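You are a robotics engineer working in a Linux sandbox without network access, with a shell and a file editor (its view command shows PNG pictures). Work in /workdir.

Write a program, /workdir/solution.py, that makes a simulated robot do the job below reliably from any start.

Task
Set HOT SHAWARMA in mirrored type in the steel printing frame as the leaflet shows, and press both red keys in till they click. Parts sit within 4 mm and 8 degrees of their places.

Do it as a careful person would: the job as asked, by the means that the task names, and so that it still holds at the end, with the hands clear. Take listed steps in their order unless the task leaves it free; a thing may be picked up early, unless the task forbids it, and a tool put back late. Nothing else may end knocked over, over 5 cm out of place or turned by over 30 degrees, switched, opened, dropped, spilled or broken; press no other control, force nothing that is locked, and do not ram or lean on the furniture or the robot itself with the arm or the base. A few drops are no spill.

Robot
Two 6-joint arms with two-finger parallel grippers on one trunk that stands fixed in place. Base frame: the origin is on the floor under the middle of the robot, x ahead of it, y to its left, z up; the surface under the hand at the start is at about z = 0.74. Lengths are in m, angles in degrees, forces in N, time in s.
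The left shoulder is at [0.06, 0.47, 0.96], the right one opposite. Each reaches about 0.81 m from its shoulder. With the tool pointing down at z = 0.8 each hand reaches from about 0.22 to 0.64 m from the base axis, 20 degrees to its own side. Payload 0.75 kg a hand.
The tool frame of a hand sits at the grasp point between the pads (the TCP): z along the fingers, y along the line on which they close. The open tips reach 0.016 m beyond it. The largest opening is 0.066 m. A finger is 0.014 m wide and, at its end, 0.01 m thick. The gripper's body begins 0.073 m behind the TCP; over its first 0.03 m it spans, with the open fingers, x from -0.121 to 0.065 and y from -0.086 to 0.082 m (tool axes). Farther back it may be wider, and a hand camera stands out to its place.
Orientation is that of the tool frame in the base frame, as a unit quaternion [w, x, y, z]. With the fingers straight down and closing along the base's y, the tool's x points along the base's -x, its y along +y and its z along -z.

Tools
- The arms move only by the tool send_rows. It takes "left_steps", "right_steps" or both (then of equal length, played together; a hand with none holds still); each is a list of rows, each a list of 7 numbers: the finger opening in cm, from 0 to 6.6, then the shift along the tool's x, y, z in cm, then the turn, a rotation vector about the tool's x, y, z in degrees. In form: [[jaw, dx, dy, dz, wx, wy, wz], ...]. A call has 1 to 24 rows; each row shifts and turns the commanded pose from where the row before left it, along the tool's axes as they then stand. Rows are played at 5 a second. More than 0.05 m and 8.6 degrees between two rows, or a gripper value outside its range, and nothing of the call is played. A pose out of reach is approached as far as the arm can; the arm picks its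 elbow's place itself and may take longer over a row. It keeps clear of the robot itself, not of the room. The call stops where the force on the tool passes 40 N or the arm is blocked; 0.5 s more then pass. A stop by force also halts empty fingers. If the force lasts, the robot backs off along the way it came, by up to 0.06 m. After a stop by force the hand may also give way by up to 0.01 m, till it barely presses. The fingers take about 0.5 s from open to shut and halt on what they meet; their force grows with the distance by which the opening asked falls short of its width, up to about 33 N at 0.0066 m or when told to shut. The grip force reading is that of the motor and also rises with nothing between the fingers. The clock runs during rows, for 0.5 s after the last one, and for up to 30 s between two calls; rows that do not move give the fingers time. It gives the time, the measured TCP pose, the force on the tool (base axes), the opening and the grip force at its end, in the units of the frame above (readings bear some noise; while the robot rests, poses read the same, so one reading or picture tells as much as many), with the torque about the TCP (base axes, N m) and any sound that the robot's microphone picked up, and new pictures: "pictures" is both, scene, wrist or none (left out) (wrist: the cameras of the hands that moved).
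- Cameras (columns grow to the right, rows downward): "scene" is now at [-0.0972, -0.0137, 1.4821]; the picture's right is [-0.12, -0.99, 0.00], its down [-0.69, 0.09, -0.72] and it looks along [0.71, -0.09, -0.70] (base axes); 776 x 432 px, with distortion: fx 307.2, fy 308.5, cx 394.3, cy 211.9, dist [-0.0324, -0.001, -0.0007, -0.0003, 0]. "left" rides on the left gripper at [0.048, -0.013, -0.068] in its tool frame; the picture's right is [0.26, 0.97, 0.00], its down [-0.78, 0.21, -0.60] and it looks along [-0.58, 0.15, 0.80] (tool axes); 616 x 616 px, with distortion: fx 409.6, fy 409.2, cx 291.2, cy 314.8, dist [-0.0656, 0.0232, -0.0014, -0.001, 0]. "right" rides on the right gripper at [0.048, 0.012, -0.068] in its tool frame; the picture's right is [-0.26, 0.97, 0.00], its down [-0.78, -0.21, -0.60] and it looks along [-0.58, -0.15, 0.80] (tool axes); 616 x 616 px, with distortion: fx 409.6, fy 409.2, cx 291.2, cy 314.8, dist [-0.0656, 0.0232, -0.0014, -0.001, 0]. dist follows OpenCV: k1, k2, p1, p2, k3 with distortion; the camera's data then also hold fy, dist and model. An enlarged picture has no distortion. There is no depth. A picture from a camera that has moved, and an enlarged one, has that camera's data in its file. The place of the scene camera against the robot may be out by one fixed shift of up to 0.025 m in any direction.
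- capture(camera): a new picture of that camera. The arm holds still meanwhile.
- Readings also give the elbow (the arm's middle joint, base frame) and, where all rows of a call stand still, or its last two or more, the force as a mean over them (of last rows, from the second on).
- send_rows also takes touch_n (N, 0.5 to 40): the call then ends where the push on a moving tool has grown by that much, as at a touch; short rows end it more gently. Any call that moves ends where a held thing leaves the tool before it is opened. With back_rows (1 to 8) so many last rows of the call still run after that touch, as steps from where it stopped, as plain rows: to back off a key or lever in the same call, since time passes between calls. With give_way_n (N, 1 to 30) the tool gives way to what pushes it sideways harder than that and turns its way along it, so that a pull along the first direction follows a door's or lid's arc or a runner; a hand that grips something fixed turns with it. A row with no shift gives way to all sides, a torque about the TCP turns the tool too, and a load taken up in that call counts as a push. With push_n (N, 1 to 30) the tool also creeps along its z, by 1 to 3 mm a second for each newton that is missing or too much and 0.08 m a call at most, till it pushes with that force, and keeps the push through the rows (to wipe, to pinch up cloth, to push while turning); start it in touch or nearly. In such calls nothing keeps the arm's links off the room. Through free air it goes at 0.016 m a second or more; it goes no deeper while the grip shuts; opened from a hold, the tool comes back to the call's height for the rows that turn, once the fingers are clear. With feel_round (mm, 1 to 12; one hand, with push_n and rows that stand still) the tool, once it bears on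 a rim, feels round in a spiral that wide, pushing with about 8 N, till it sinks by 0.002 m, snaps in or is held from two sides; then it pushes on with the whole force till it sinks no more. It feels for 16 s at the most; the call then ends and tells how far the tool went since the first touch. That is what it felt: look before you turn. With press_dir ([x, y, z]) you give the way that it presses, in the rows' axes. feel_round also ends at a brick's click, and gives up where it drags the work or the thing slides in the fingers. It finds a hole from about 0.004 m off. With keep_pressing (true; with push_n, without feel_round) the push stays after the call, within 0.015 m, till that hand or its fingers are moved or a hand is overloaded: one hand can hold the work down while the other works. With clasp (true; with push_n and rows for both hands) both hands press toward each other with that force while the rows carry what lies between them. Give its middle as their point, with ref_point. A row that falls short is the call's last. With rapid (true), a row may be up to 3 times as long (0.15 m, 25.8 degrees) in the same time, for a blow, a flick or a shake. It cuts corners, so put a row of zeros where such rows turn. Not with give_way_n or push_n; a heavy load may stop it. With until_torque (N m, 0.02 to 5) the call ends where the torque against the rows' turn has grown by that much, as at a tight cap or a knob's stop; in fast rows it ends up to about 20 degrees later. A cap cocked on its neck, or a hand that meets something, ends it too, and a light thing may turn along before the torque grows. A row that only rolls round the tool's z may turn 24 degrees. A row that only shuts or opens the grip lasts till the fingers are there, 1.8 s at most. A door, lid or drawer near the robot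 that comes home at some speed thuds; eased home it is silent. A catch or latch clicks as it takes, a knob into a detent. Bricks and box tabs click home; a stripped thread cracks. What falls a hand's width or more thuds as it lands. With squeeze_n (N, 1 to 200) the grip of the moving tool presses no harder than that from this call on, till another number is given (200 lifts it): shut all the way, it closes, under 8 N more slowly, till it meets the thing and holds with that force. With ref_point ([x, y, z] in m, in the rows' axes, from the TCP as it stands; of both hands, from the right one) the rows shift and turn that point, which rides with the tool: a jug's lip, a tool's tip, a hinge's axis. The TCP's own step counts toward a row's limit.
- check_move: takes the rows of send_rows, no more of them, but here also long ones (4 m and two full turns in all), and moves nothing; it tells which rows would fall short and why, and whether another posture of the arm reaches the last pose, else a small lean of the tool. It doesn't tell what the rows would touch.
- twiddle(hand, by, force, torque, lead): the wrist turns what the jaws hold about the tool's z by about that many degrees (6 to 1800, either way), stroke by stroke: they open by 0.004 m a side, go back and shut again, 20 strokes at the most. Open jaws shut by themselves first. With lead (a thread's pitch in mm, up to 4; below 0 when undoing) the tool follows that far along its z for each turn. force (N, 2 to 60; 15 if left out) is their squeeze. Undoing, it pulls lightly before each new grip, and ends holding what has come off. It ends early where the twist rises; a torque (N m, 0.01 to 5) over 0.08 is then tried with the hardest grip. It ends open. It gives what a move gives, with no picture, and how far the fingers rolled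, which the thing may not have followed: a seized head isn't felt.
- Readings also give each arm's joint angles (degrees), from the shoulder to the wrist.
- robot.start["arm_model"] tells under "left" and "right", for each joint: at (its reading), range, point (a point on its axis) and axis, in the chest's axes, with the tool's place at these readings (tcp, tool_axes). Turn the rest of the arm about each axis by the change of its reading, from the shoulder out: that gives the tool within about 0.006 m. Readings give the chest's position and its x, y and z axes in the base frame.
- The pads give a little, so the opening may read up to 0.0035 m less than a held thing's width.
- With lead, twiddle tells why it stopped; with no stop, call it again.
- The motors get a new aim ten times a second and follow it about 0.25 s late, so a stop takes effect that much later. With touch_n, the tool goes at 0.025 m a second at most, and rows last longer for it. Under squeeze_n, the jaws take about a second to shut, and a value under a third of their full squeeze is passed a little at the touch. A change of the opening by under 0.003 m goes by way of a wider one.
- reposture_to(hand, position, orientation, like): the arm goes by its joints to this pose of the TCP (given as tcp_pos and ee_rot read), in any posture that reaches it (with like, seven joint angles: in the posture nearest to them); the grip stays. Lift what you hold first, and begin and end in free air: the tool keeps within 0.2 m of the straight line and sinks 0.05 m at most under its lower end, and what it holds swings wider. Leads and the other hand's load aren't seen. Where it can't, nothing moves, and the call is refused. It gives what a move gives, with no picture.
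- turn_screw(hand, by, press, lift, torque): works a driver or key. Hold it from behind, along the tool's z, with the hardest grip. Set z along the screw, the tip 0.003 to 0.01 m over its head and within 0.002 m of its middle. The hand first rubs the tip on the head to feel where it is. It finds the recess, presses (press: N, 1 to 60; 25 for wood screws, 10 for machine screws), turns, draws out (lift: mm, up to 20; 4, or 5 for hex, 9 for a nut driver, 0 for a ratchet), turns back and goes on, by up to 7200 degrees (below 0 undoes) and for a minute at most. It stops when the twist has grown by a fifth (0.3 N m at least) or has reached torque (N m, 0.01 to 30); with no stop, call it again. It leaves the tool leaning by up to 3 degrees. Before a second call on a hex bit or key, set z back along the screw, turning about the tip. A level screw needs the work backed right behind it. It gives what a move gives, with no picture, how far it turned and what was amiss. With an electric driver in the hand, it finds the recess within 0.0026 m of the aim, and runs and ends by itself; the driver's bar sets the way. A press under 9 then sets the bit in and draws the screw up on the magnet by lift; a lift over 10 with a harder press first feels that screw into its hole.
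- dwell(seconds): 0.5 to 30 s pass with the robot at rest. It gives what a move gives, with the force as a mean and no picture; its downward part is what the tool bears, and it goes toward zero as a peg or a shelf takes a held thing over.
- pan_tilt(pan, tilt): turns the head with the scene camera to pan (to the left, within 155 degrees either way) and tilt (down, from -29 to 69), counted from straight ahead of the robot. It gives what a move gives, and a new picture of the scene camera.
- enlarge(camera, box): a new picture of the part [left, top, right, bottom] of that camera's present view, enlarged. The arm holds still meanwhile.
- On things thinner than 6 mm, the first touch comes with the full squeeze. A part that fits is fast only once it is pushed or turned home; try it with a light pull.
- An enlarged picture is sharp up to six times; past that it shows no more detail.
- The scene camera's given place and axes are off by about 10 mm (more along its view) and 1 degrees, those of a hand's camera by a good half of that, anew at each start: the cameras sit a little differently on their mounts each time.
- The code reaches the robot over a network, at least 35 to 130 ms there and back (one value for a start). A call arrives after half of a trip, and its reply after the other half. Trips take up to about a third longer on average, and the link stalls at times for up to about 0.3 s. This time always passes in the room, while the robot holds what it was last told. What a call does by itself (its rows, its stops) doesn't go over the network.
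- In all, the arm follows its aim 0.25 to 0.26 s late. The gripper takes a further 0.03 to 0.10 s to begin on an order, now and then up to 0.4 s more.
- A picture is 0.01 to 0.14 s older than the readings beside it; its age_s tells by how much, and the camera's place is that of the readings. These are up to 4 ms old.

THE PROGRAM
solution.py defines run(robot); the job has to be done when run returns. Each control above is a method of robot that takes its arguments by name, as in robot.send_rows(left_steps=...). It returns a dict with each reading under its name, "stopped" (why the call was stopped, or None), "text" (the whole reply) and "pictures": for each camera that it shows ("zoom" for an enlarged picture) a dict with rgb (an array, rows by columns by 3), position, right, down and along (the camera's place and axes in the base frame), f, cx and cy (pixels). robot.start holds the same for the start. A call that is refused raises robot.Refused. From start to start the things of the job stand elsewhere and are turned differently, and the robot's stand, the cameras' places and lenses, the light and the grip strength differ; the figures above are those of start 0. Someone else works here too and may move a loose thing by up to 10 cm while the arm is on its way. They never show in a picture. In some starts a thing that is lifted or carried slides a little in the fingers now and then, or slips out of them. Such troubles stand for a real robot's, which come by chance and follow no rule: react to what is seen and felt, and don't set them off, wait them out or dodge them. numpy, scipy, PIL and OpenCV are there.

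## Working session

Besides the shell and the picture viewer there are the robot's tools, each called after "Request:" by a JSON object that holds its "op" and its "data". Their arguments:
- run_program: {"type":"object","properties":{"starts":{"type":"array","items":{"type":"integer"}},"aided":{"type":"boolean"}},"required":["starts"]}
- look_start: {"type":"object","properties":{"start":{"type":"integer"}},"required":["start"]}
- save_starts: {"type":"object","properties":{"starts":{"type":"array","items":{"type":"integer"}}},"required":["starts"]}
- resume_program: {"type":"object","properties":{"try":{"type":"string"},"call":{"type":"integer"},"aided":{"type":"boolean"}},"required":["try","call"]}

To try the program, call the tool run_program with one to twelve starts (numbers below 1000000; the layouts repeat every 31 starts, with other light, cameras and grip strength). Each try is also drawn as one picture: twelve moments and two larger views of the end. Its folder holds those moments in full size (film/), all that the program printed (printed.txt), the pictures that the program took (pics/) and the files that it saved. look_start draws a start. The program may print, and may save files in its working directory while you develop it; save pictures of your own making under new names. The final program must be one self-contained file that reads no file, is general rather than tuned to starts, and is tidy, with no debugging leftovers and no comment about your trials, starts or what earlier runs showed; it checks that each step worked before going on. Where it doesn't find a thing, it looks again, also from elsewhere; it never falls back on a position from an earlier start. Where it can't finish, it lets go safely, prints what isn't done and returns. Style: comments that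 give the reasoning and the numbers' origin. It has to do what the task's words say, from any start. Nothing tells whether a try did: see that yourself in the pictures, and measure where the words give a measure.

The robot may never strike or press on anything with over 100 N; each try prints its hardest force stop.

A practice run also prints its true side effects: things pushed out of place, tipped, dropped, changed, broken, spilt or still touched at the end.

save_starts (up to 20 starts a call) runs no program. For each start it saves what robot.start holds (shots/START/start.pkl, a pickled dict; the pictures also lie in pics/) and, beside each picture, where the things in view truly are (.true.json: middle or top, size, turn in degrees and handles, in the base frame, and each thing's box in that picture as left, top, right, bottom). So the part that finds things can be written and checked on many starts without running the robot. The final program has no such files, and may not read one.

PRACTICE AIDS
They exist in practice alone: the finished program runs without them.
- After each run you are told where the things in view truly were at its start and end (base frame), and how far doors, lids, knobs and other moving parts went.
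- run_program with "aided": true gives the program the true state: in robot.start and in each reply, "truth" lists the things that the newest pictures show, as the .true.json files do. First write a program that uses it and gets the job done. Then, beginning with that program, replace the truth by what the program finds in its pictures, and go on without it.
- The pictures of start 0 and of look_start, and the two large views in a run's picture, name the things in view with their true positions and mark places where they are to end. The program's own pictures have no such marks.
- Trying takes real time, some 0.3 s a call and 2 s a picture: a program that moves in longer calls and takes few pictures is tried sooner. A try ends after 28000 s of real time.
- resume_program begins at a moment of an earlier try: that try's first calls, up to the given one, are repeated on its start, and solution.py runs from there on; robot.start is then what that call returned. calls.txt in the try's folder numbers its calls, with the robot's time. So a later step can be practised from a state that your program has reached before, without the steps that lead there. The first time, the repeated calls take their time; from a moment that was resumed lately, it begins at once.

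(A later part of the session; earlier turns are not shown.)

```bash
cd /workdir; cat src/g_space.py src/g_stray.py
```

```text
# ----------------------------------------------------------------------------
# Free space
# ----------------------------------------------------------------------------

STAND_X, STAND_TOP = 0.17, 0.832    # front edge and top of the plate that carries the arms
LEVELS = TABLE + np.arange(3, 48, 6) * MM    # the middles of the map's layers


@functools.cache
def hand_points(opening):
    """Points on the fingers, and on the rest of the hand: the fingers' rail, the bracket
    behind it, the camera in front of it and the wrist (tool's axes)."""
    sections = [(back * MM, PAD_HALF, PAD_THICK) for back in (0, 7, 14)] + list(np.array([(24, 12, 12), (40, 19, 18), (60, 25, 32)]) * MM)
    fingers = [TIP + (x, side * (opening / 2 + y), -back) for back, half, thick in sections
               for side in (-1, 1) for x in np.linspace(-half, half, 4) for y in np.linspace(0, thick, 3)]
    body = [*itertools.product(np.linspace(-0.038, 0.038, 6), np.linspace(-0.086, 0.086, 13), (-0.073, -0.11)),
            *itertools.product(np.linspace(-0.121, -0.05, 6), np.linspace(-0.034, 0.034, 6), (-0.073, -0.13)),
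            *itertools.product((0.052, 0.07), np.linspace(-0.03, 0.03, 5), (-0.055,)),
            *box_corners((-0.06, -0.06, -0.24), (0.06, 0.06, -0.16))]
    return np.array(fingers), np.array(body)


class Space:
    """How high things stand on the table. Clutter of unknown shape is taken to fill all room,
    up to 48 mm, through which no camera has yet seen bare table."""

    def __init__(self):
        self.grid = Grid(FIELD[0] - 0.15, FIELD[1] + 0.15, 2.5 * MM)
        self.solid = np.ones((len(LEVELS), len(self.grid.ys), len(self.grid.xs)), bool)
        self.tall = np.zeros(self.solid.shape[1:], bool)

    def beneath(self, points):
        hull = cv2.convexHull(np.int32(np.round(self.grid.cells(points) * 16)))
        return cv2.fillConvexPoly(np.zeros(self.tall.shape, np.uint8), hull, 1, shift=4) > 0

    def footprint(self, thing, margin):
        return self.beneath(apply(thing.T, corners(thing.name, margin)))

    def carve(self, view, things):
        """Clears the room in front of bare table, and in front of and round the known parts."""
        depth = np.where(cv2.erode(np.uint8(view.table), np.ones((3, 3))), np.inf, 0)
        for thing in things:
            seen = apply(inv(view.T) @ thing.T, corners(thing.name, 1.5 * MM))
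            if seen[:, 2].min() > 0.02:
                covered = view.cover(np.zeros_like(view.hidden), seen, 2) > 0
                depth[covered] = np.maximum(depth[covered], seen[:, 2].mean() + (0.1 if thing.name in ("frame", "bar") else 0.005))
            self.solid[:, self.footprint(thing, 4 * MM)] = False
        depth[view.hidden > 0] = 0
        for solid, z in zip(self.solid, LEVELS):
            seen = apply(inv(view.T), self.grid.points(z)[solid])
            pixels = view.project(seen)
            free = view.inside(pixels) & (seen[:, 2] > 0.02)
            free[free] = seen[free, 2] < depth[np.int32(pixels[free, 1] + 0.5), np.int32(pixels[free, 0] + 0.5)]
            solid[solid.copy()] = ~free

    def note_leaflets(self, view):
        """A leaflet stands up at the back: a white sheet that hides the table to its far edge."""
        paper = np.uint8(view.plan(view.white, self.grid, TABLE) > 0.5) * (self.grid.xs > 0.52)
        paper = cv2.morphologyEx(paper, cv2.MORPH_CLOSE, np.ones((7, 7)))
        paper = cv2.morphologyEx(paper, cv2.MORPH_OPEN, np.ones((25, 3)))
        patches = cv2.connectedComponents(paper)[1]
        paper = np.isin(patches, patches[:, self.grid.xs > 0.82]) & (paper > 0)
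        self.tall |= np.maximum.accumulate(paper, axis=1)


class Relief:
    """The table's height map with these things on it."""

    def __init__(self, space, things):
        self.grid, self.grown = space.grid, {}
        top = np.float32(np.cumprod(space.solid, 0).sum(0) * 6 * MM)
        self.top = cv2.morphologyEx(top, cv2.MORPH_OPEN, np.ones((3, 3))) + np.float32(TABLE)
        x, y = np.meshgrid(self.grid.xs, self.grid.ys)
        self.top[x < STAND_X] = STAND_TOP
        self.top[np.hypot(x - 0.06, np.abs(y) - 0.47) < 0.12] = 0.92    # the arms' own feet
        for thing in things:
            for low, high, _ in boxes(thing.name):
                points = apply(thing.T, box_corners(low, high))
                where = space.beneath(points)
                self.top[where] = np.maximum(self.top[where], points[:, 2].max())
        outside, inside = (cv2.distanceTransform(np.uint8(m), cv2.DIST_L2, 3) for m in (~space.tall, space.tall))
        self.leaflets = (np.minimum(outside, 100) - inside) * self.grid.cell

    def read(self, image, points):
        cells = np.int32(np.clip(self.grid.cells(points) + 0.5, 0, np.array(image.shape[::-1]) - 1))
        return image[cells[..., 1], cells[..., 0]]

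    def headroom(self, points, margin):
        """The height of each point over anything within `margin` to its sides."""
        size = 2 * round(margin / self.grid.cell) + 1
        if size not in self.grown:
            self.grown[size] = cv2.dilate(self.top, cv2.getStructuringElement(cv2.MORPH_ELLIPSE, (size, size)))
        return points[..., 2] - self.read(self.grown[size], points)

    def leeway(self, points):
        """The least distance of the points from a leaflet. It leans back by 25 to 30 degrees; 22 are counted on."""
        return self.read(self.leaflets, points - (points[..., 2:] - TABLE) * (0.4, 0, 0)).min(-1)


# ----------------------------------------------------------------------------
# Parts that have fallen. They may lie any way up or lean on something, so each is
# found as the pose that best explains the colours that the known things do not.
# ----------------------------------------------------------------------------

STANCES = [spin(x=k * np.pi / 2) for k in range(4)] + [spin(y=k * np.pi / 2) for k in (-1, 1)]


@functools.cache
def ink(name):
    """The letter in cells of 0.5 mm, with its middle at cell (60, 60)."""
    layers = [(np.array(outline) * MM, float(k == 0)) for k, outline in enumerate(TYPE[name][1:])]
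    return stencil(layers, 0, 0.5 * MM, 29.9 * MM) > 0.5


def cast(name, box, poses, eye, rays):
    """For one of a part's boxes in each of these poses: how far along each ray it is met, and the colour there."""
    low, high, colour = box
    axes = np.float32(poses[:, :3, :3].transpose(2, 0, 1))
    start = (axes * np.float32(eye - poses[:, :3, 3])).sum(-1, keepdims=True)
    along = axes @ rays.T + np.float32(1e-9)
    a, b = ((np.float32(corner)[:, None, None] - start) / along for corner in (low, high))
    entries = np.minimum(a, b)
    depth = entries.max(0)
    depth[depth >= np.maximum(a, b).min(0)] = np.inf
    colours = np.full(depth.shape, colour, np.int8)
    if name in TYPE:
        face = np.nonzero((entries[2] == depth) & (along[2] < 0))
        x, y = (np.int32((start[k, face[0], 0] + along[k][face] * depth[face]) / (0.5 * MM) + 60.5) for k in (0, 1))
        colours[face] = np.where(ink(name)[y, x], GREY, WOOD)
    return depth, colours


class Clue:
    """What a picture tells of a missing part: where its colour shows on a patch of the table without
    a reason, and, along the rays near there, the colours that it shows and those that it should."""

    def __init__(self, name, view, grid, things, clutter):
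        points = grid.points(TABLE + 15 * MM).reshape(-1, 3)
        eye, rays, pixels = view.T[:3, 3], np.float32(points - view.T[:3, 3]), view.pixels(points)
        columns, rows = np.int32(np.clip(pixels + 0.5, 0, view.size - 1)).T
        seen = np.select([view.wood, view.red, view.yellow, view.table], [WOOD, RED, YELLOW, BARE], GREY)[rows, columns]
        valid = view.inside(pixels) & (view.hidden[rows, columns] == 0)
        for z in LEVELS:
            valid &= clutter.headroom(eye + rays * (z - eye[2]) / rays[:, 2:], 2.5 * MM) > 0
        depth, known = (TABLE - eye[2]) / rays[:, 2], np.full(len(rays), BARE)
        for thing in things:
            for box in boxes(thing.name):
                (near,), (colour,) = cast(thing.name, box, thing.T[None], eye, rays)
                known, depth = np.where(near < depth, colour, known), np.minimum(near, depth)
        own, glare = boxes(name)[0][2], view.glare[rows, columns] & (name != "key")
        seen[glare], known[glare & (known != BARE)] = own, own    # wood, yellow and steel look alike in glare; red keeps its hue
        self.odd = np.float32(valid & (seen == own) & (known != own)).reshape(len(grid.ys), -1)
        valid &= cv2.GaussianBlur(self.odd, (0, 0), 5 * MM / grid.cell).ravel() > 0.04
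        self.name, self.grid, self.eye = name, grid, eye
        self.rays, self.seen, self.known, self.depth = rays[valid], seen[valid], known[valid], depth[valid]

    def spots(self):
        """The three likeliest places at the most."""
        blur, least = (0.03, 0.08) if self.name == "bar" else (0.007, 0.2)
        odd = cv2.GaussianBlur(self.odd, (0, 0), blur / self.grid.cell)
        peaks = np.argwhere((odd > least) & (odd == cv2.dilate(odd, np.ones((15, 15)))))
        return [np.array([self.grid.xs[j], self.grid.ys[i], TABLE]) for i, j in sorted(peaks, key=lambda p: -odd[tuple(p)])[:3]]

    def tally(self, poses):
        """For each pose: the rays that would meet the part, those that show it, and those that the known things explain."""
        depth, colours = cast(self.name, boxes(self.name)[0], poses, self.eye, self.rays)
        met = depth < self.depth
        return np.array([met.sum(1), (met & (colours == self.seen)).sum(1), (met & (self.known == self.seen)).sum(1)])


def locate(name, spot, clues, relief):
    """The pose of a part near a spot: guesses of every stance climb in random steps, and the worst drop out."""
    random, centre = np.random.default_rng(0), shift(z=SIZE[name][2] / 2)
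    core = box_corners(*corners(name, -2 * MM)[[0, -1]], 3) * (1, 1, 0.9) + 2 * MM * UP

    def tally(middles):
        return sum(clue.tally(middles @ inv(centre)) for clue in clues)

    def merit(middles):
        _, explained, known = tally(middles)
        room = relief.headroom((middles @ inv(centre) @ np.c_[core, np.ones(len(core))].T)[:, :3].transpose(0, 2, 1), 0)
        # A part neither sinks into things nor floats over them.
        return explained - known - 10 * (np.maximum(-room, 0).mean(1) + np.maximum(room.min(1) - 4 * MM, 0) / 3) / MM

    guesses = [shift(*spot) @ spin(z=yaw) @ stance for stance in STANCES for yaw in np.arange(0, 360, 30) * DEG]
    guesses = np.array([shift(z=-relief.headroom(apply(T @ inv(centre), core), 0).min()) @ T for T in guesses])
    merits = merit(guesses)
    for keep, size in ((72, 6), (72, 4), (36, 3), (24, 2), (12, 1.5), (6, 1), (3, 0.5)):
        best = np.argsort(-merits)[:keep]
        guesses, merits = guesses[best], merits[best]
        for _ in range(1000 // keep):
            steps = random.normal(size=(keep, 6)) * (random.random((keep, 6)) < 0.5) * size * np.repeat([MM, 2.5 * DEG], 3)
            tries = guesses.copy()
            tries[:, :3, 3] += steps[:, :3] * (1 + 2 * (name == "bar"))
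            tries[:, :3, :3] = Rotation.from_rotvec(steps[:, 3:]).as_matrix() @ guesses[:, :3, :3]
            new = merit(tries)
            guesses[new > merits], merits = tries[new > merits], np.maximum(new, merits)
    middle = guesses[merits.argmax()]
    shown, explained, known = tally(middle[None])[:, 0]
    log("locate", name, middle[:3, 3] / MM, middle[:3, 2] * 10, shown, explained, known)
    if explained > 0.7 * shown and explained - known > 0.2 * shown > 50:
        return middle @ inv(centre)


def ribbing(view, T):
    """How clearly the top of a key shows three ribs, 8 mm apart, against the grain between them:
    over 4 if it has them, under 2 if it is plain, and None if it is out of sight."""
    top = fit_near(view, model("key"), [T], spread(1.5, 3))[0] @ shift(z=SIZE["key"][2])
    pixels = view.pixels(apply(top, Grid((-4 * MM, -12 * MM), (4 * MM, 11.9 * MM), 0.25 * MM).points(0)))
    eye, (columns, rows) = apply(inv(top), view.T[:3, 3]), np.float32(pixels).transpose(2, 0, 1)
    if eye[2] > 0.2 * np.linalg.norm(eye) and view.inside(pixels).all() and not view.hidden[np.int32(rows), np.int32(columns)].any():
        profile = np.log(cv2.remap(np.float32(view.rgb).sum(-1), columns, rows, cv2.INTER_LINEAR).mean(1) + 12)
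        thirds = (gaussian_filter1d(profile, 1) - gaussian_filter1d(profile, 4)).reshape(3, -1)
        return thirds[:, 8:24].mean(0).std() / (np.c_[thirds[1:, :5], thirds[:-1, -5:]].std() + 1e-4)


def way_up(name, T, views):
    """Colours do not tell how a key or the bar is rolled: of the one the ribs do, of the other the edges."""
    centre = shift(z=SIZE[name][2] / 2)
    if name == "key":
        return max((T, T @ centre @ spin(x=np.pi) @ inv(centre)),
                   key=lambda T: max(filter(None, (ribbing(view, T) for view in views)), default=3))
    if name == "bar":
        return max((T @ centre @ spin(x=roll * DEG - np.arctan2(T[2, 1], T[2, 2])) @ inv(centre) for roll in (0, 90, 45, -45)),
                   key=lambda T: sum(fit_near(view, model(name), [T], spread(1.5, 1))[1].share for view in views))
    return T
```

```bash
cd /workdir; cat src/h_plan.py
```

```text
# ----------------------------------------------------------------------------
# Choosing an arm, a grasp and a way. Costs are 0 for what is easy and infinite for
# what cannot be done; setting a part down to grip it anew costs 8.
# ----------------------------------------------------------------------------

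MIDDLE = np.array([0.41, 0.0, TABLE])    # where both hands work best


class Place:
    """Where a part belongs, in the frame's axes, and the places of its line."""

    def __init__(self, name, T, line):
        self.name, self.T, self.line = name, T, line
        self.before = line[-1] if line else None
        self.part = None    # once it is filled: the part's pose as last seen, in the frame's axes
        self.locked = False
        self.failed = []    # what has been tried on it in vain

    def gap(self):
        """How far the part stands short of being packed against the closed end."""
        return self.T[0, 3] - self.part[0, 3]


def leaflet():
    """The places in the leaflet's order. Lines are filled from the end without the red marks."""
    lines = []
    for y, names in ((LINE_Y, ["spit", *"HOT", "spit", "key"]), (-LINE_Y, [*"SHAWARMA", "key"])):
        line, x = [], BED_HALF[0]
        for name in names:
            # Both spits turn their thick end to the word between them.
            yaw = np.pi if name == "spit" and not line else 0.0
            line.append(Place(name, shift(x - SIZE[name][0] / 2, y, BED) @ spin(z=yaw), line))
            x -= SIZE[name][0]
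        lines.append(line)
    return [Place("bar", shift(z=BED), []), *lines[0][:-1], *lines[1][:-1], lines[0][-1], lines[1][-1]]


class Grasp:
    """A pinch from above, with the hand turned by `quarter` right angles against the part: even
    ones take it across the line, as the frame demands. A `tilt` in the plane of the pads gains reach,
    and a `roll` across it some more. The pinch may be moved `aside` along the part, and where
    room is short it is made `tight`: narrow, and one or two steps higher. A part that has
    fallen over is taken by what is its top in that `stance`."""
    TILTS = np.arange(-15, 46, 5) * DEG

    def __init__(self, arm, name, quarter, tilt, aside=0.0, tight=0, roll=0.0, stance=STANCES[0]):
        self.arm, self.name, self.quarter, self.tilt, self.roll = arm, name, quarter, tilt, roll
        self.kind = (arm.side, quarter, np.sign(aside), tight, np.sign(roll))
        axes = stance @ spin(z=quarter * np.pi / 2)
        length, width, top = SIZE[name] @ np.abs(axes[:3, :3])
        self.width = width + (name in TYPE) * abs(axes[2, 1]) * (FACE - SHOULDER)
        self.opening = min(self.width + (6 if tight else 12) * MM + 6 * MM * abs(roll), WIDEST)
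        self.lie = np.eye(4)    # the part's pose, from a spot on the table, when it is let go there
        self.cost = (tilt / (20 * DEG)) ** 2 + 15 * (aside / length) ** 2 + 3 * tight + abs(roll) / (4 * DEG)
        # Held by its top 9.5 mm, a block sinks almost to the bed before the fingertips meet the rim.
        # A leaning pad's lower corner keeps that height, and the middle of what it covers keeps its place.
        height = top - (9.5 - 2.5 * tight) * MM + PAD_HALF * abs(np.sin(tilt))
        tip = shift(z=SIZE[name][2] / 2) @ axes @ shift(aside + (top - height) / 2 * np.tan(tilt), 0, height - top / 2)
        self.tool, self.squared = (tip @ spin(x=r) @ hand_pose((0, 0, 0), 0, (0, -tilt, 0)) @ shift(*-TIP)
                                   for r in (roll, 0))    # in the part's axes; a light part turns square with the pads

    @staticmethod
    def asides(name):
        """Steps along a part. The bar may have room for the fingers only near an end."""
        return (0, -1, 1, -2, 2, -3, 3) if name == "bar" else (0, -1, 1)

    @classmethod
    def for_frame(cls, arms, name):
        """The grasps that can set a part in its line, with the pads 2.5 mm clear of the block before it."""
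        grasps = []
        for arm, quarter, tilt in itertools.product(arms, (0, 2), cls.TILTS):
            plain = cls(arm, name, quarter, tilt)
            asides = {(quarter - 1) * np.cos(yaw) * np.clip(plain.overhang(spin(z=yaw)) + 2.5 * MM, 0, SIZE[name][0] / 2 - 1.5 * MM)
                      for yaw in facings(name)}
            grasps += [cls(arm, name, quarter, tilt, aside) for aside in sorted(asides)]
        return grasps

    @classmethod
    def any_way(cls, arms, name):
        """All grasps that can lift a part."""
        kinds = list(itertools.product(cls.asides(name), (0, 1), (0,)))
        if name != "bar":
            kinds += itertools.product((0, -1), (0,), (-20, -10, 10, 20))
        return [cls(arm, name, quarter, tilt, aside * min(SIZE[name][quarter % 2] / 4, 22 * MM), tight, roll * DEG)
                for arm, quarter, tilt, (aside, tight, roll) in itertools.product(arms, range(0, 4, 1 + (name == "bar")), cls.TILTS, kinds)]

    @classmethod
    def righting(cls, arms, thing):
        """Grasps for a part that lies anyhow. Camera and bracket let the hand lean from -30 to 45 degrees
        over the table; swung from the one to the other, it tips the part so far that it falls onto its next side."""
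        name, grasps = thing.name, []
        stance = max(STANCES, key=lambda stance: (thing.T @ stance)[2, 2])
        leans = [(tilt, tilt) for tilt in range(-30, 46, 15)] + [(45, -30), (-30, 45)]
        for arm, quarter, (tilt, lean), aside, tight in itertools.product(arms, range(4), leans, cls.asides(name), range(3)):
            grasp = cls(arm, name, quarter, tilt * DEG, aside * (22 if name == "bar" else 4) * MM, tight, stance=stance)
            lie = hand_pose((0, 0, 0), 0, (0, -lean * DEG, 0)) @ inv(grasp.tool)
            points = apply(lie, corners(name))
            grasp.lie = shift(*-points.mean(0)[:2], -points[:, 2].min()) @ lie
            grasp.cost += 25 * (1 - round(abs(lie[2, 2]) if name == "bar" else lie[2, 2]))
            if grasp.width < WIDEST - 6 * MM:
                grasps.append(grasp)
        return grasps

    def load(self):
        return apply(inv(self.tool), box_corners(*corners(self.name)[[0, -1]], 9 if self.name == "bar" else 3))

    def pad_sides(self):
        """Points along both edges of a pad, from its tip up, in the part's axes."""
        return apply(self.tool, TIP + [(x, 0, -back * MM) for x in (-PAD_HALF, PAD_HALF) for back in range(20)])

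    def overhang(self, facing):
        """How far the pads stand out over the part's leading side, as far up as a neighbour would reach."""
        pads = apply(facing, self.pad_sides())
        return pads[pads[:, 2] < SHOULDER - 1 * MM, 0].max(initial=-1) - SIZE[self.name][0] / 2


def facings(name):
    return (0, np.pi) if name in SAME_BOTH_WAYS else (0,)


class Entry:
    """How a held part goes into a slot with less play than the arm has scatter. It is rolled so that
    one edge hangs lower; that edge dips into the slot, well clear of its walls, and is brought
    sideways against one of them; there the part goes down and rights itself. Little slides under
    load, for the soft arm would stick. The bar is also pitched, to find one notch before the other.

    Steps are (x, y, z) of the part's underside from its place in mm, x towards the end that it is
    to touch and y towards its low side, then the shares of the full roll and pitch. A step of 3 mm
    in x or y feels for a wall; later steps count from where that was met."""

    def __init__(self, place, grasp, yaw, side):
        self.place, self.grasp, self.side = place, grasp, side
        self.facing = pose(place.T[:3, :3]) @ spin(z=yaw)
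        bar = place.name == "bar"
        self.end = -np.sign((self.facing @ grasp.tool)[0, 0]) if bar else 1    # of the bar, the end in view
        self.roll, self.pitch = (15 * DEG, 3 * DEG) if bar else (11 * DEG, 0)
        # Pushing against the loose bar widens the slot.
        self.cost = 3.0 * (side * place.T[1, 3] > 0) + (grasp.tilt / (14 * DEG)) ** 2
        self.cost += np.interp(self.overhang() / MM, (-2.4, -1, -0.9), (0, 5, np.inf))

    def overhang(self):
        """Pads that stand out over the block before would land on it, or pinch it too."""
        return self.grasp.overhang(self.facing) if self.place.before else -1.0

    def last_height(self):
        """How high the part still is when the fingertips are 2 mm over the rim."""
        tips = self.grasp.pad_sides()[:, 2].min()
        return 1.5 if self.place.name == "bar" else max((RIM - BED - tips) / MM + 2, 1.5)

    def steps(self):
        """The rim stands 12 mm over the bed; the low edge hangs 3 mm under the middle, the bar's 2 mm."""
        x, z = -7 - (max(self.place.before.gap() / MM, 0) if self.place.before else 0), self.last_height()
        if self.place.name == "bar":
            return [(-3.3, -4, 20, 1, 1), (-3.3, -4, 14, 1, 1), (3, -4, 14, 1, 1), (0.5, -4, 10, 1, 0), (0, 3, 10, 1, 0),
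                    (-0.3, 0, 8, 0.75, 0), (-0.6, 0, z, 0, 0)]
        if self.place.name == "key":
            # Its slot is short as well, so it goes down along the last block.
            return [(x, -4, 18, 1, 0), (3, -4, 17, 1, 0), (0.5, -4, 11, 1, 0), (0, 3, 11, 1, 0),
                    (-0.3, 0, 7, 0.8, 0), (-0.8, 0, z, 0, 0)]
        return [(x, -4, 19, 1, 0), (x, -4, 11, 1, 0), (x, 3, 11, 1, 0), (x, 0, max(z, 7), 0.8, 0), (x, 0, z, 0, 0), (3, 0, z, 0, 0)]

    def tool(self, frame, x, y, z, rolled=0, pitched=0):
        return (frame @ shift(*self.place.T[:3, 3]) @ shift(self.end * x * MM, self.side * y * MM, z * MM)
                @ spin(x=-self.side * self.roll * rolled) @ spin(y=self.end * self.pitch * pitched) @ self.facing @ self.grasp.tool)

    def where(self, frame):
        part = inv(frame) @ self.grasp.arm.tool @ inv(self.grasp.tool)
        return (part[:3, 3] - self.place.T[:3, 3]) * (self.end, self.side, 1) / MM


def strain(arm, T):
    """How awkward a pose of the tool is for the arm."""
    spare, bend = np.divide(arm.chain.margins(T), DEG)
    if not 2 < spare < 75 or bend < -10 or T[2, 2] > -np.cos(52 * DEG):
        return np.inf
    twist = abs(arm.chain.bearing(T)[1]) / DEG
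    return np.inf if twist > 160 else (max(16 - spare, 0) / 6) ** 2 + (max(15 - bend, 0) / 8) ** 2 + (max(twist - 135, 0) / 20) ** 2


def crowding(relief, T, opening=None):
    """How near the hand comes to other things; the fingers count if their opening is given."""
    fingers, body = (apply(T, points) for points in hand_points(opening or 0.0))
    cost = np.interp(relief.leeway(body), (0, 5 * MM, 20 * MM), (np.inf, 6, 0))
    cost += sum(price for margin, over, price in ((5, 1, np.inf), (10, 5, 5), (20, 12, 1))
                if relief.headroom(body, margin * MM).min() < over * MM)
    # Clutter is mostly lower than the map has it, so the fingers may feel their way down at its edge.
    for margin, price in ((0, 12), (2.5, 8), (5, 3)) if opening else ():
        share = np.mean(relief.headroom(fingers, margin * MM) < 0)
        cost += np.inf if margin == 0 and share > 0.15 else price * (share > 0) * (1 + 10 * share)
    return cost


def picks(grasps, thing, relief, tried):
    """Those of the grasps that can take a thing from where it is, with their costs. What has been `tried` there in vain costs more."""
    failed = [kind for at, kind in tried if np.linalg.norm(at - thing.middle) < 15 * MM]
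    costs = {g: g.cost + strain(g.arm, thing.T @ g.tool) + 6 * failed.count(g.kind) for g in grasps}
    costs = {g: cost + crowding(relief, thing.T @ g.tool, g.opening) for g, cost in costs.items() if cost < np.inf}
    return {g: cost for g, cost in costs.items() if cost < np.inf}


def best_entry(grasp, place, frame, relief):
    best = (np.inf, None)
    for yaw, side in itertools.product(facings(place.name), (-1, 1)):
        entry = Entry(place, grasp, yaw, side)
        poses = [entry.tool(frame, -4, -4, 12, 1), entry.tool(frame, 2, 2, 3)]
        cost = entry.cost + 2 * max(strain(grasp.arm, T) for T in poses)
        if cost < best[0]:
            best = min(best, (cost + max(crowding(relief, T) for T in poses), entry), key=lambda o: o[0])
    return best


def best_rest(firsts, seconds, near, relief):
    """Where on the bare table one of the first grasps can leave a part for one of the second.
    Both are given with their costs; the answer is the cost, the first grasp and the part's pose."""
    def few(costs):
        kinds = {}
        for grasp in sorted(costs, key=costs.get):
            kinds.setdefault((grasp.arm, grasp.quarter, round(grasp.lie[2, 2])), (costs[grasp], grasp))
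        return list(kinds.values())

    def rate(grasps, T):
        return [(cost + strain(g.arm, T @ g.lie @ g.squared), g) for cost, g in grasps]

    firsts, seconds = few(firsts), few(seconds)
    spots = Grid((0.25, -0.33), (0.56, 0.3), 0.02).points(TABLE + MM).reshape(-1, 3)
    spots = spots[relief.headroom(spots, 22 * MM) > 0]
    options = []
    for spot, yaw in itertools.product(spots[::len(spots) // 70 + 1], np.arange(0, 360, 30) * DEG):
        T = on_table(*spot[:2], yaw)
        then, second = min(rate(seconds, T), key=lambda o: o[0], default=(np.inf, None))
        options += [(cost + then + 6 * np.linalg.norm(spot - near), first, second, T) for cost, first in rate(firsts, T)]
    best = (np.inf, None, None)
    for cost, first, second, T in sorted(options, key=lambda o: o[0]):
        if cost < best[0] and relief.headroom(apply(T @ first.lie @ first.tool, first.load()) + MM * UP, 10 * MM).min() > 0:
            cost += sum(crowding(relief, T @ g.lie @ g.squared, g.opening) for g in (first, second))
            best = min(best, (cost, first, T @ first.lie), key=lambda o: o[0])
    return best


def best_stroke(arms, thing, ways, relief, tipping=False):
    """How to draw an edge of the closed fingertips 23 mm over a part's top, in one of these directions and
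    towards free room: the cost, the arm, and the tool's first and last pose in the part's axes. So touched, a part
    slides. For `tipping` the bar off its side, the sloping ends of the fingers bear on its leading edge instead."""
    core = apply(thing.T, box_corners(*corners(thing.name, -2 * MM)[[0, -1]], 9) + 2 * MM * UP)
    depth = cast(thing.name, boxes(thing.name)[0], thing.T[None], thing.middle + UP, np.float32([-UP]))[0].item()
    top = thing.middle + (1 - depth) * UP
    options = []
    for way, whim in zip(ways, np.random.default_rng().random(len(ways)) * 3):    # so that a second try differs from the first
        move = spin(z=way)[:3, 0] * 23 * MM
        price = sum(50 * np.mean(relief.headroom(core + move * share, 0) < 0) for share in (0.3, 0.6, 1, 1.4))
        price += whim + 40 * (np.linalg.norm(top + move - MIDDLE) - np.linalg.norm(top - MIDDLE))
        for arm, half, tilt in itertools.product(arms, (0, np.pi), (-15, 15, 30, 45)):
            if tipping and not -45 < tilt * np.cos(half) < 0:
                continue
            ahead, edge = (SIZE["bar"][2] / 2, 0) if tipping else (0, np.sign(tilt) * PAD_HALF)
            T = shift(*top) @ spin(z=way) @ hand_pose((ahead, 0, 0), 0) @ spin(z=half) @ spin(y=-tilt * DEG) @ shift(*-TIP) @ shift(-edge)
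            ends = np.array([T, shift(*move) @ T])
            cost = price + abs(tilt) / 15 + sum(strain(arm, P) + crowding(relief, shift(z=2 * MM) @ P, 1 * MM) for P in ends)
            options.append((cost, arm, inv(thing.T) @ ends))
    return min(options, key=lambda o: o[0])


def route(arm, goal, relief, load):
    """Poses from where the tool is to the goal, high enough for hand and load to clear everything
    by 12 mm. Near a leaflet the hand may have to draw back before it turns."""
    start = arm.tool
    hand = np.vstack([*hand_points(max(arm.opening, round(arm.width, 2))), *load])
    best = (np.inf, None)
    for back in (0, 0.05, 0.1, 0.16):
        stops = [start] + [shift(x=-np.clip(T[0, 3] - 0.38, 0, back)) @ T for T in (start, goal)] + [goal]
        poses = [start] + [T for a, b in zip(stops, stops[1:]) for T in arm.chain.way(a, b, 0.015)]
        points = np.array([apply(T, hand) for T in poses])
        lift, leeway = np.clip(12 * MM - relief.headroom(points, 10 * MM).min(), 0, 0.15), relief.leeway(points)
        cost = lift + 0.1 * back + 20 * max(0, min(leeway[0], leeway[-1], 0.02) - leeway.min() - 3 * MM)
        if cost < best[0]:
            best = (cost, [shift(z=lift) @ T for T in stops] + [goal])
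    return best[1]
```

```bash
cd /workdir; sed -n 1,300p src/i_job.py
```

```text
# ----------------------------------------------------------------------------
# The job
# ----------------------------------------------------------------------------

def flat(T):
    return on_table(T[0, 3], T[1, 3], yaw_of(T))


def covering(view, things):
    """The pixels that the fingers and these things hide."""
    hidden = view.hidden.copy()
    for thing in things:
        seen = apply(inv(view.T) @ thing.T, corners(thing.name, 1 * MM))
        if seen[:, 2].min() > 0.01:
            view.cover(hidden, seen)
    return hidden


class Job:
    def __init__(self, robot):
        self.robot = robot
        self.arms = [Arm(robot, side) for side in ("right", "left")]
        self.head, self.calibrated = Head(robot), False
        self.places, self.things, self.frame, self.space = leaflet(), [], None, Space()
        self.busy = None    # the arm that is out over the table
        self.held = None    # its grasp, while it holds a part
        self.checked = True    # nothing has happened to the forme since it was last seen to be right
        self.tried = []    # where picks have failed, and with which kind of grasp
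        self.doubted = []    # things that may not be as the scene camera shows them
        self.spares = []    # the letters that are not needed, where they stood at first
        self.slipped = False    # a part has fallen out of the fingers
        self.faults = []    # what was seen to be wrong in a line that is locked already

    # ---- knowing what is where

    def set_parts(self, frame=None):
        frame = self.frame.T if frame is None else frame
        return [Thing(place.name, frame @ place.part) for place in self.places if place.part is not None]

    def everything(self):
        return [self.frame, *self.things, *self.set_parts()] if self.frame else []

    def relief(self, without=None):
        return Relief(self.space, [thing for thing in self.everything() if thing is not without])

    def is_loose(self, thing):
        """Tells a part that stands on the table from one that has fallen or is in the frame, or from its picture on the leaflet."""
        barred = self.space.tall | self.space.footprint(self.frame, -3 * MM)
        return thing.T[2, 2] > np.cos(12 * DEG) and thing.at[2] < TABLE + 7 * MM and not barred[self.space.footprint(thing, 0)].any()

    def missing(self):
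        """The parts that are still needed and are not known to stand on the table."""
        needed = collections.Counter(place.name for place in self.places if place.part is None)
        return list(needed - collections.Counter(thing.name for thing in self.things))

    def astray(self):
        """The places of spare letters that a falling part has knocked away: by 3 cm or 20 degrees, of the 5 and 30 allowed."""
        def kept(home, thing):
            off = twist_of(inv(home.T) @ thing.T)
            turned = wrap(off[5], np.pi if home.name in SAME_BOTH_WAYS else 2 * np.pi)
            return thing.name == home.name and np.linalg.norm(thing.at - home.at) < 0.03 and abs(turned) < 20 * DEG
        return [home for home in self.spares if self.slipped and not any(kept(home, thing) for thing in self.things)]

    def nearest_arm(self, at):
        return min(self.arms, key=lambda arm: np.linalg.norm(at - arm.chain.shoulder))

    def survey(self):
        """Looks over the table with the scene camera: once whole, then enlarged in four parts."""
        self.clear()
        slack = spread([0, 0, 3], [0.5, 0.5, 0])
        views = [self.head.look(*FIELD)]
        self.space.note_leaflets(views[0])
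        frames = (find_frame(view, *FIELD) for view in itertools.chain(views, self.sweep()))
        frame = next(filter(None, frames), None)
        if not frame:
            raise Trouble("the frame is not to be seen")
        self.frame = frame
        self.clear()
        self.frame_pose(self.head.look(self.frame.at[:2] - 0.13, self.frame.at[:2] + 0.13))
        found = find_plain(views[0], "bar", *FIELD, slack)
        (x0, y0), (x1, y1) = FIELD
        for xs, ys in itertools.product(((x0, 0.46), (0.40, x1)), ((y0, 0.03), (-0.07, y1))):
            views.append(self.head.look(*zip(xs, ys)))
            found += find_type(views[-1], *FIELD, slack) + find_plain(views[-1], "key", *FIELD, slack)
        found = [Thing(thing.name, flat(thing.T)) for thing in without_doubles(found)]
        self.things = [t for t in found if self.is_loose(t) and not any(t.name == other.name and overlap(t, other) for other in self.doubted)]
        for view in views:
            self.space.carve(view, self.everything())
        log("survey", self.frame.at / MM, "".join(sorted(t.name[0] for t in self.things)))
        return views

    def peer(self, arm, at, twist=0, tilt=0, height=0.11):
        """A picture of a spot by a hand's camera, from as near as reach and leaflets allow. The hand
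        is turned outwards against the arm by `twist` degrees, and leans away from it by `tilt`."""
        shoulder, relief = arm.chain.shoulder, self.relief()
        bearing = np.arctan2(at[1] - shoulder[1], at[0] - shoulder[0])
        out, heading = np.array([np.cos(bearing), np.sin(bearing), 0]), bearing + twist * DEG * np.sign(shoulder[1])
        T = hand_pose((at[0] - 0.03 * np.cos(heading), at[1] - 0.03 * np.sin(heading), TABLE + height),
                      heading, np.cross(out, UP) * tilt * DEG)
        for _ in range(30):
            if arm.chain.margins(T)[0] < 7.5 * DEG or relief.leeway(apply(T, hand_points(WIDEST)[1])) < 0.035:
                T = shift(*-0.01 * out) @ T
        arm.opening = WIDEST
        self.travel(arm, T)
        return arm.look()

    def sweep(self):
        """Pictures by the hands' cameras that together cover the table from above."""
        for arm in self.arms:
            for x, y in ((0.3, 0.05), (0.45, 0.05), (0.58, 0.1), (0.48, 0.24), (0.32, 0.24)):
                yield self.peer(arm, (x, y * np.sign(arm.chain.shoulder[1])), tilt=10, height=0.17)

    def seek(self, name):
        """A part that the survey does not show: its colour is looked for, first by the scene camera and
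        then from the hands, and a spot where it shows is looked at from all round."""
        clutter, known, relief = Relief(self.space, []), self.everything(), self.relief()
        self.clear()
        for view in itertools.chain([self.head.look(*FIELD)], self.sweep()):
            for spot in Clue(name, view, Grid(*FIELD, 3 * MM), known, clutter).spots():
                half = np.linalg.norm(SIZE[name]) / 2 + (60 if name == "bar" else 22) * MM
                grid = Grid(spot - half, spot + half, (2.5 if name == "bar" else 1.7) * MM)
                self.clear()
                views = [self.head.look(spot[:2] - half - 0.02, spot[:2] + half + 0.02)]
                views += [self.peer(self.nearest_arm(spot), spot, twist) for twist in (-110, 0, 110)]
                T = locate(name, spot, [Clue(name, view, grid, known, clutter) for view in views], relief)
                log("stray", views, T is not None and Thing(name, T), name, spot, known, self.space)
                if T is not None:
                    return Thing(name, way_up(name, T, views))
            # What stands among clutter is known only by its face or outline.
            for thing in find_parts(view, spread([0, 0, 3], [0.5, 0.5, 0])) if view.owner is not self.head else ():
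                if thing.name == name and self.is_loose(thing) and not any(overlap(thing, other) for other in known):
                    return thing
        raise Trouble(f"no {name} is to be seen")

    def calibrate(self):
        """Each hand looks at the blocks in postures as unlike each other as those of the work."""
        for self.busy in self.arms:
            self.clear()
        views = self.survey()
        blocks = np.array([thing.at for thing in self.things if thing.name in TYPE])
        if len(blocks) < 6:
            raise Trouble("too few blocks are to be seen")
        for view in views:
            view.sightings = sight(view, self.things, 4 * MM)
        adjust(views)
        for arm in self.arms:
            side = np.sign(arm.chain.shoulder[1])
            near = blocks[np.argsort(np.linalg.norm(blocks - arm.chain.shoulder, axis=1))[:11]]
            middle, far, own, across = near.mean(0), *(near[np.argmax(near[:, :2] @ d)] for d in ((1, 0), (0, side), (0, -side)))
            for posture in ((middle, 0, 0), (middle, 70, 15), (far, -30, 25), (own, -110, 0), (own, 20, 0),
                            (middle, 130, 0), (across, 20, 30), (middle, -140, 5)):
                add_hand_view(views, self.peer(arm, *posture), self.things)
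        # What was measured with the scene camera's errors still unknown is measured again.
        self.clear()
        self.space = Space()
        self.survey()
        for view in views:
            self.space.carve(view, self.everything())
        self.spares = [Thing(t.name, t.T) for t in self.things if all(place.name != t.name for place in self.places)]
        self.calibrated = True

    # ---- moving about

    def travel(self, arm, goal):
        if self.busy is not arm:
            self.clear()
        self.busy = arm
        arm.go(*route(arm, goal, self.relief(), [self.held.load()] if self.held else []))

    def clear(self):
        """Takes the working hand up and out to its own side, where it hides nothing."""
        arm = self.busy
        if arm:
            arm.go(shift(z=max(0, TABLE + 0.14 - arm.tool[2, 3])) @ arm.tool)
            arm.opening = 0 if self.held else WIDEST
            self.travel(arm, hand_pose((0.3, 0.52 * np.sign(arm.chain.shoulder[1]), 1.02), 0))
            self.busy = None

    def settle(self, arm, goal, within):
        """Repeats a move in free air till the fingertips are near enough."""
        for _ in range(3):
            if np.linalg.norm(arm.miss(goal)) > within:
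                arm.go(goal)

    # ---- handling

    def pick(self, thing, grasp):
        arm = grasp.arm
        arm.opening = grasp.opening
        self.tried.append((thing.middle, grasp.kind))
        self.travel(arm, shift(z=0.025) @ thing.T @ grasp.tool @ shift(z=-0.015))
        view = arm.look()
        loose = self.is_loose(thing)
        doubt = spread([3, 3, 0], [0, 0, 3]) if loose else spread(1.5, 3)
        T, fit = fit_near(view, model(thing.name), around(thing.T, 4 * MM) if loose else [thing.T], doubt)
        log("pick", view, thing.name, T, fit, thing.T)
        if loose and (not fit.good(0.55) or thing.name == "key" and way_up("key", T, [view])[2, 2] < 0):
            self.doubted.append(thing)
            raise Trouble(f"the {thing.name} does not stand as it seemed to")
        # Wedged among others, a stray part shows few edges, but it has just been looked at from all round.
        goal = (T if fit.good(0.4) else thing.T) @ grasp.tool
        arm.go(shift(z=0.02) @ goal, pace=0.015)
        self.settle(arm, shift(z=0.02) @ goal, 2.5 * MM)
        arm.go(goal, pace=0.008)
        log("down", arm.miss(goal) / MM) if arm.miss(goal)[2] > 3 * MM else 0
        if arm.miss(goal)[2] < 7 * MM:    # any higher, and a finger has landed on something
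            self.settle(arm, goal, 1.5 * MM)
        if np.linalg.norm(arm.miss(goal)[:2]) > 3 * MM or not -4.5 * MM < arm.miss(goal)[2] < 3 * MM:
            log("miss", arm.miss(goal) / MM, arm.force, arm.q / DEG)
            raise Trouble(f"the fingers do not get down beside the {thing.name}")
        arm.grip(0)
        log("grip", (arm.width - grasp.width) / MM) if grasp.roll or abs(arm.width - grasp.width + 1 * MM) > 1 * MM else 0
        # The pads give by about 1 mm; a rolled hand holds the part by two opposite edges.
        if not -3.5 * MM < arm.width - grasp.width < 1.5 * MM + 15 * MM * abs(grasp.roll):
            self.doubted.append(thing)
            raise Trouble(f"the fingers did not close squarely on the {thing.name}")
        self.things.remove(thing)
        self.tried.pop()
        self.held, grasp.tool = grasp, grasp.squared
        arm.go(shift(z=0.035) @ arm.tool, pace=0.015)

    def look_holding(self):
        """A picture, and how the part sits in the fingers: the pads fix it sideways, but it may slide or swing."""
        grasp, arm = self.held, self.held.arm
        view, carry = arm.look(), adjoint(grasp.tool)
        doubt = carry @ spread([2.5, 0.5, 2.5], [1 + abs(grasp.roll) / DEG / 2, 3, 1]) @ carry.T
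        fits = []
        rolls = (0, grasp.roll / 2, -grasp.roll / 2) if grasp.roll else (0,)
        for slid, swung, rolled in itertools.product((0, 2, -2, 4, -4, 6, -6, 9), (0, 5, -5), rolls):
            # Slides along the line of sight hardly show, so the guesses lie across it.
            moved = shift(0.85 * slid * MM, 0, 0.5 * slid * MM) @ shift(*TIP) @ spin(rolled, swung * DEG) @ shift(*-TIP)
            fits.append(fit_part(view, grasp.name, inv(arm.mount()) @ moved @ inv(grasp.tool), doubt, 8))
            if fits[-1].good(0.8):
                break
        fit = max(fits, key=lambda fit: fit.share)
        log("held", view, grasp.name, view.T @ fit.T, fit, view.T @ inv(arm.mount()) @ inv(grasp.tool))
        if fit.good():
            grasp.tool = inv(arm.mount() @ fit.T)
        view.hidden = covering(view, [Thing(grasp.name, view.T @ inv(grasp.tool @ arm.mount()))])
        return view

    def release(self):
        arm = self.held.arm
        arm.go(arm.tool)
        arm.grip(self.held.width + 7 * MM)
        self.held = None
        arm.go(shift(z=0.03) @ arm.tool, pace=0.01)

    def set_down(self, T):
        grasp, arm = self.held, self.held.arm
        self.travel(arm, shift(z=0.035) @ T @ grasp.tool)
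        self.look_holding()
        arm.go(shift(z=8 * MM) @ T @ grasp.tool, pace=0.015)
        arm.go(shift(z=-1 * MM) @ T @ grasp.tool, pace=0.004, touching=True)
        high = arm.miss(T @ grasp.tool)[2]
        if high > 10 * MM:
            raise Trouble(f"the {grasp.name} does not get down to the table")
        self.things.append(Thing(grasp.name, flat(arm.tool @ inv(grasp.tool))))
        self.release()
        if high > 4 * MM:
            raise Trouble(f"the {grasp.name} did not come down flat")

    def frame_pose(self, view):
        """The frame as this picture shows it, or None if it shows too little of it."""
        edges = functools.partial(forme_edges, [(place.name, place.part) for place in self.places if place.part is not None])
        T = fit_near(view, edges, around(self.frame.T, 4 * MM), spread([2.5, 2.5, 0], [0, 0, 1]), 0.55)[0]
        T, fit = fit_near(view, edges, [T], spread([1, 1, 0], [0, 0, 0.3]))
        log("frame", view, edges, T, fit, self.frame.T)
        if fit.good(0.4):
            self.frame.T = flat(T)
            return T

    def hover(self, arm, hand):
        """Brings the tool to a pose in the frame's axes, and gives the frame as seen from there,
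        or, where the load hides it, from a little higher and nearer its middle."""
        for away in (0, 0.5):
            self.travel(arm, self.frame.T @ shift(-away * hand[0, 3], -away * hand[1, 3], away * 0.03) @ hand)
            frame = self.frame_pose(self.look_holding() if self.held else arm.look())
            if frame is not None:
                if away:
                    self.travel(arm, frame @ hand)
                return frame
        raise Trouble("the frame is not where it was")

    def work_in(self, entry, frame):
        """Goes through the steps of an entry, and tells whether the part is in its slot."""
        arm, origin = entry.grasp.arm, np.zeros(5)
        free, *steps = entry.steps()
        # Lined up first: landing on the edge of the block before, the part would pull that over.
        self.settle(arm, shift(z=13 * MM) @ entry.tool(frame, *free), 2.5 * MM)
        arm.go(entry.tool(frame, *free), pace=0.008)
        self.settle(arm, entry.tool(frame, *free), 1.8 * MM)
        log("+", entry.where(frame))
        for step in steps:
            feels, aim = np.array(step[:2]) == 3, origin + step
            # Friction holds the soft arm back: where it falls short it gets one more push.
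            for _ in range(2):
                arm.go(entry.tool(frame, *aim), pace=0.003, touching=True)
```

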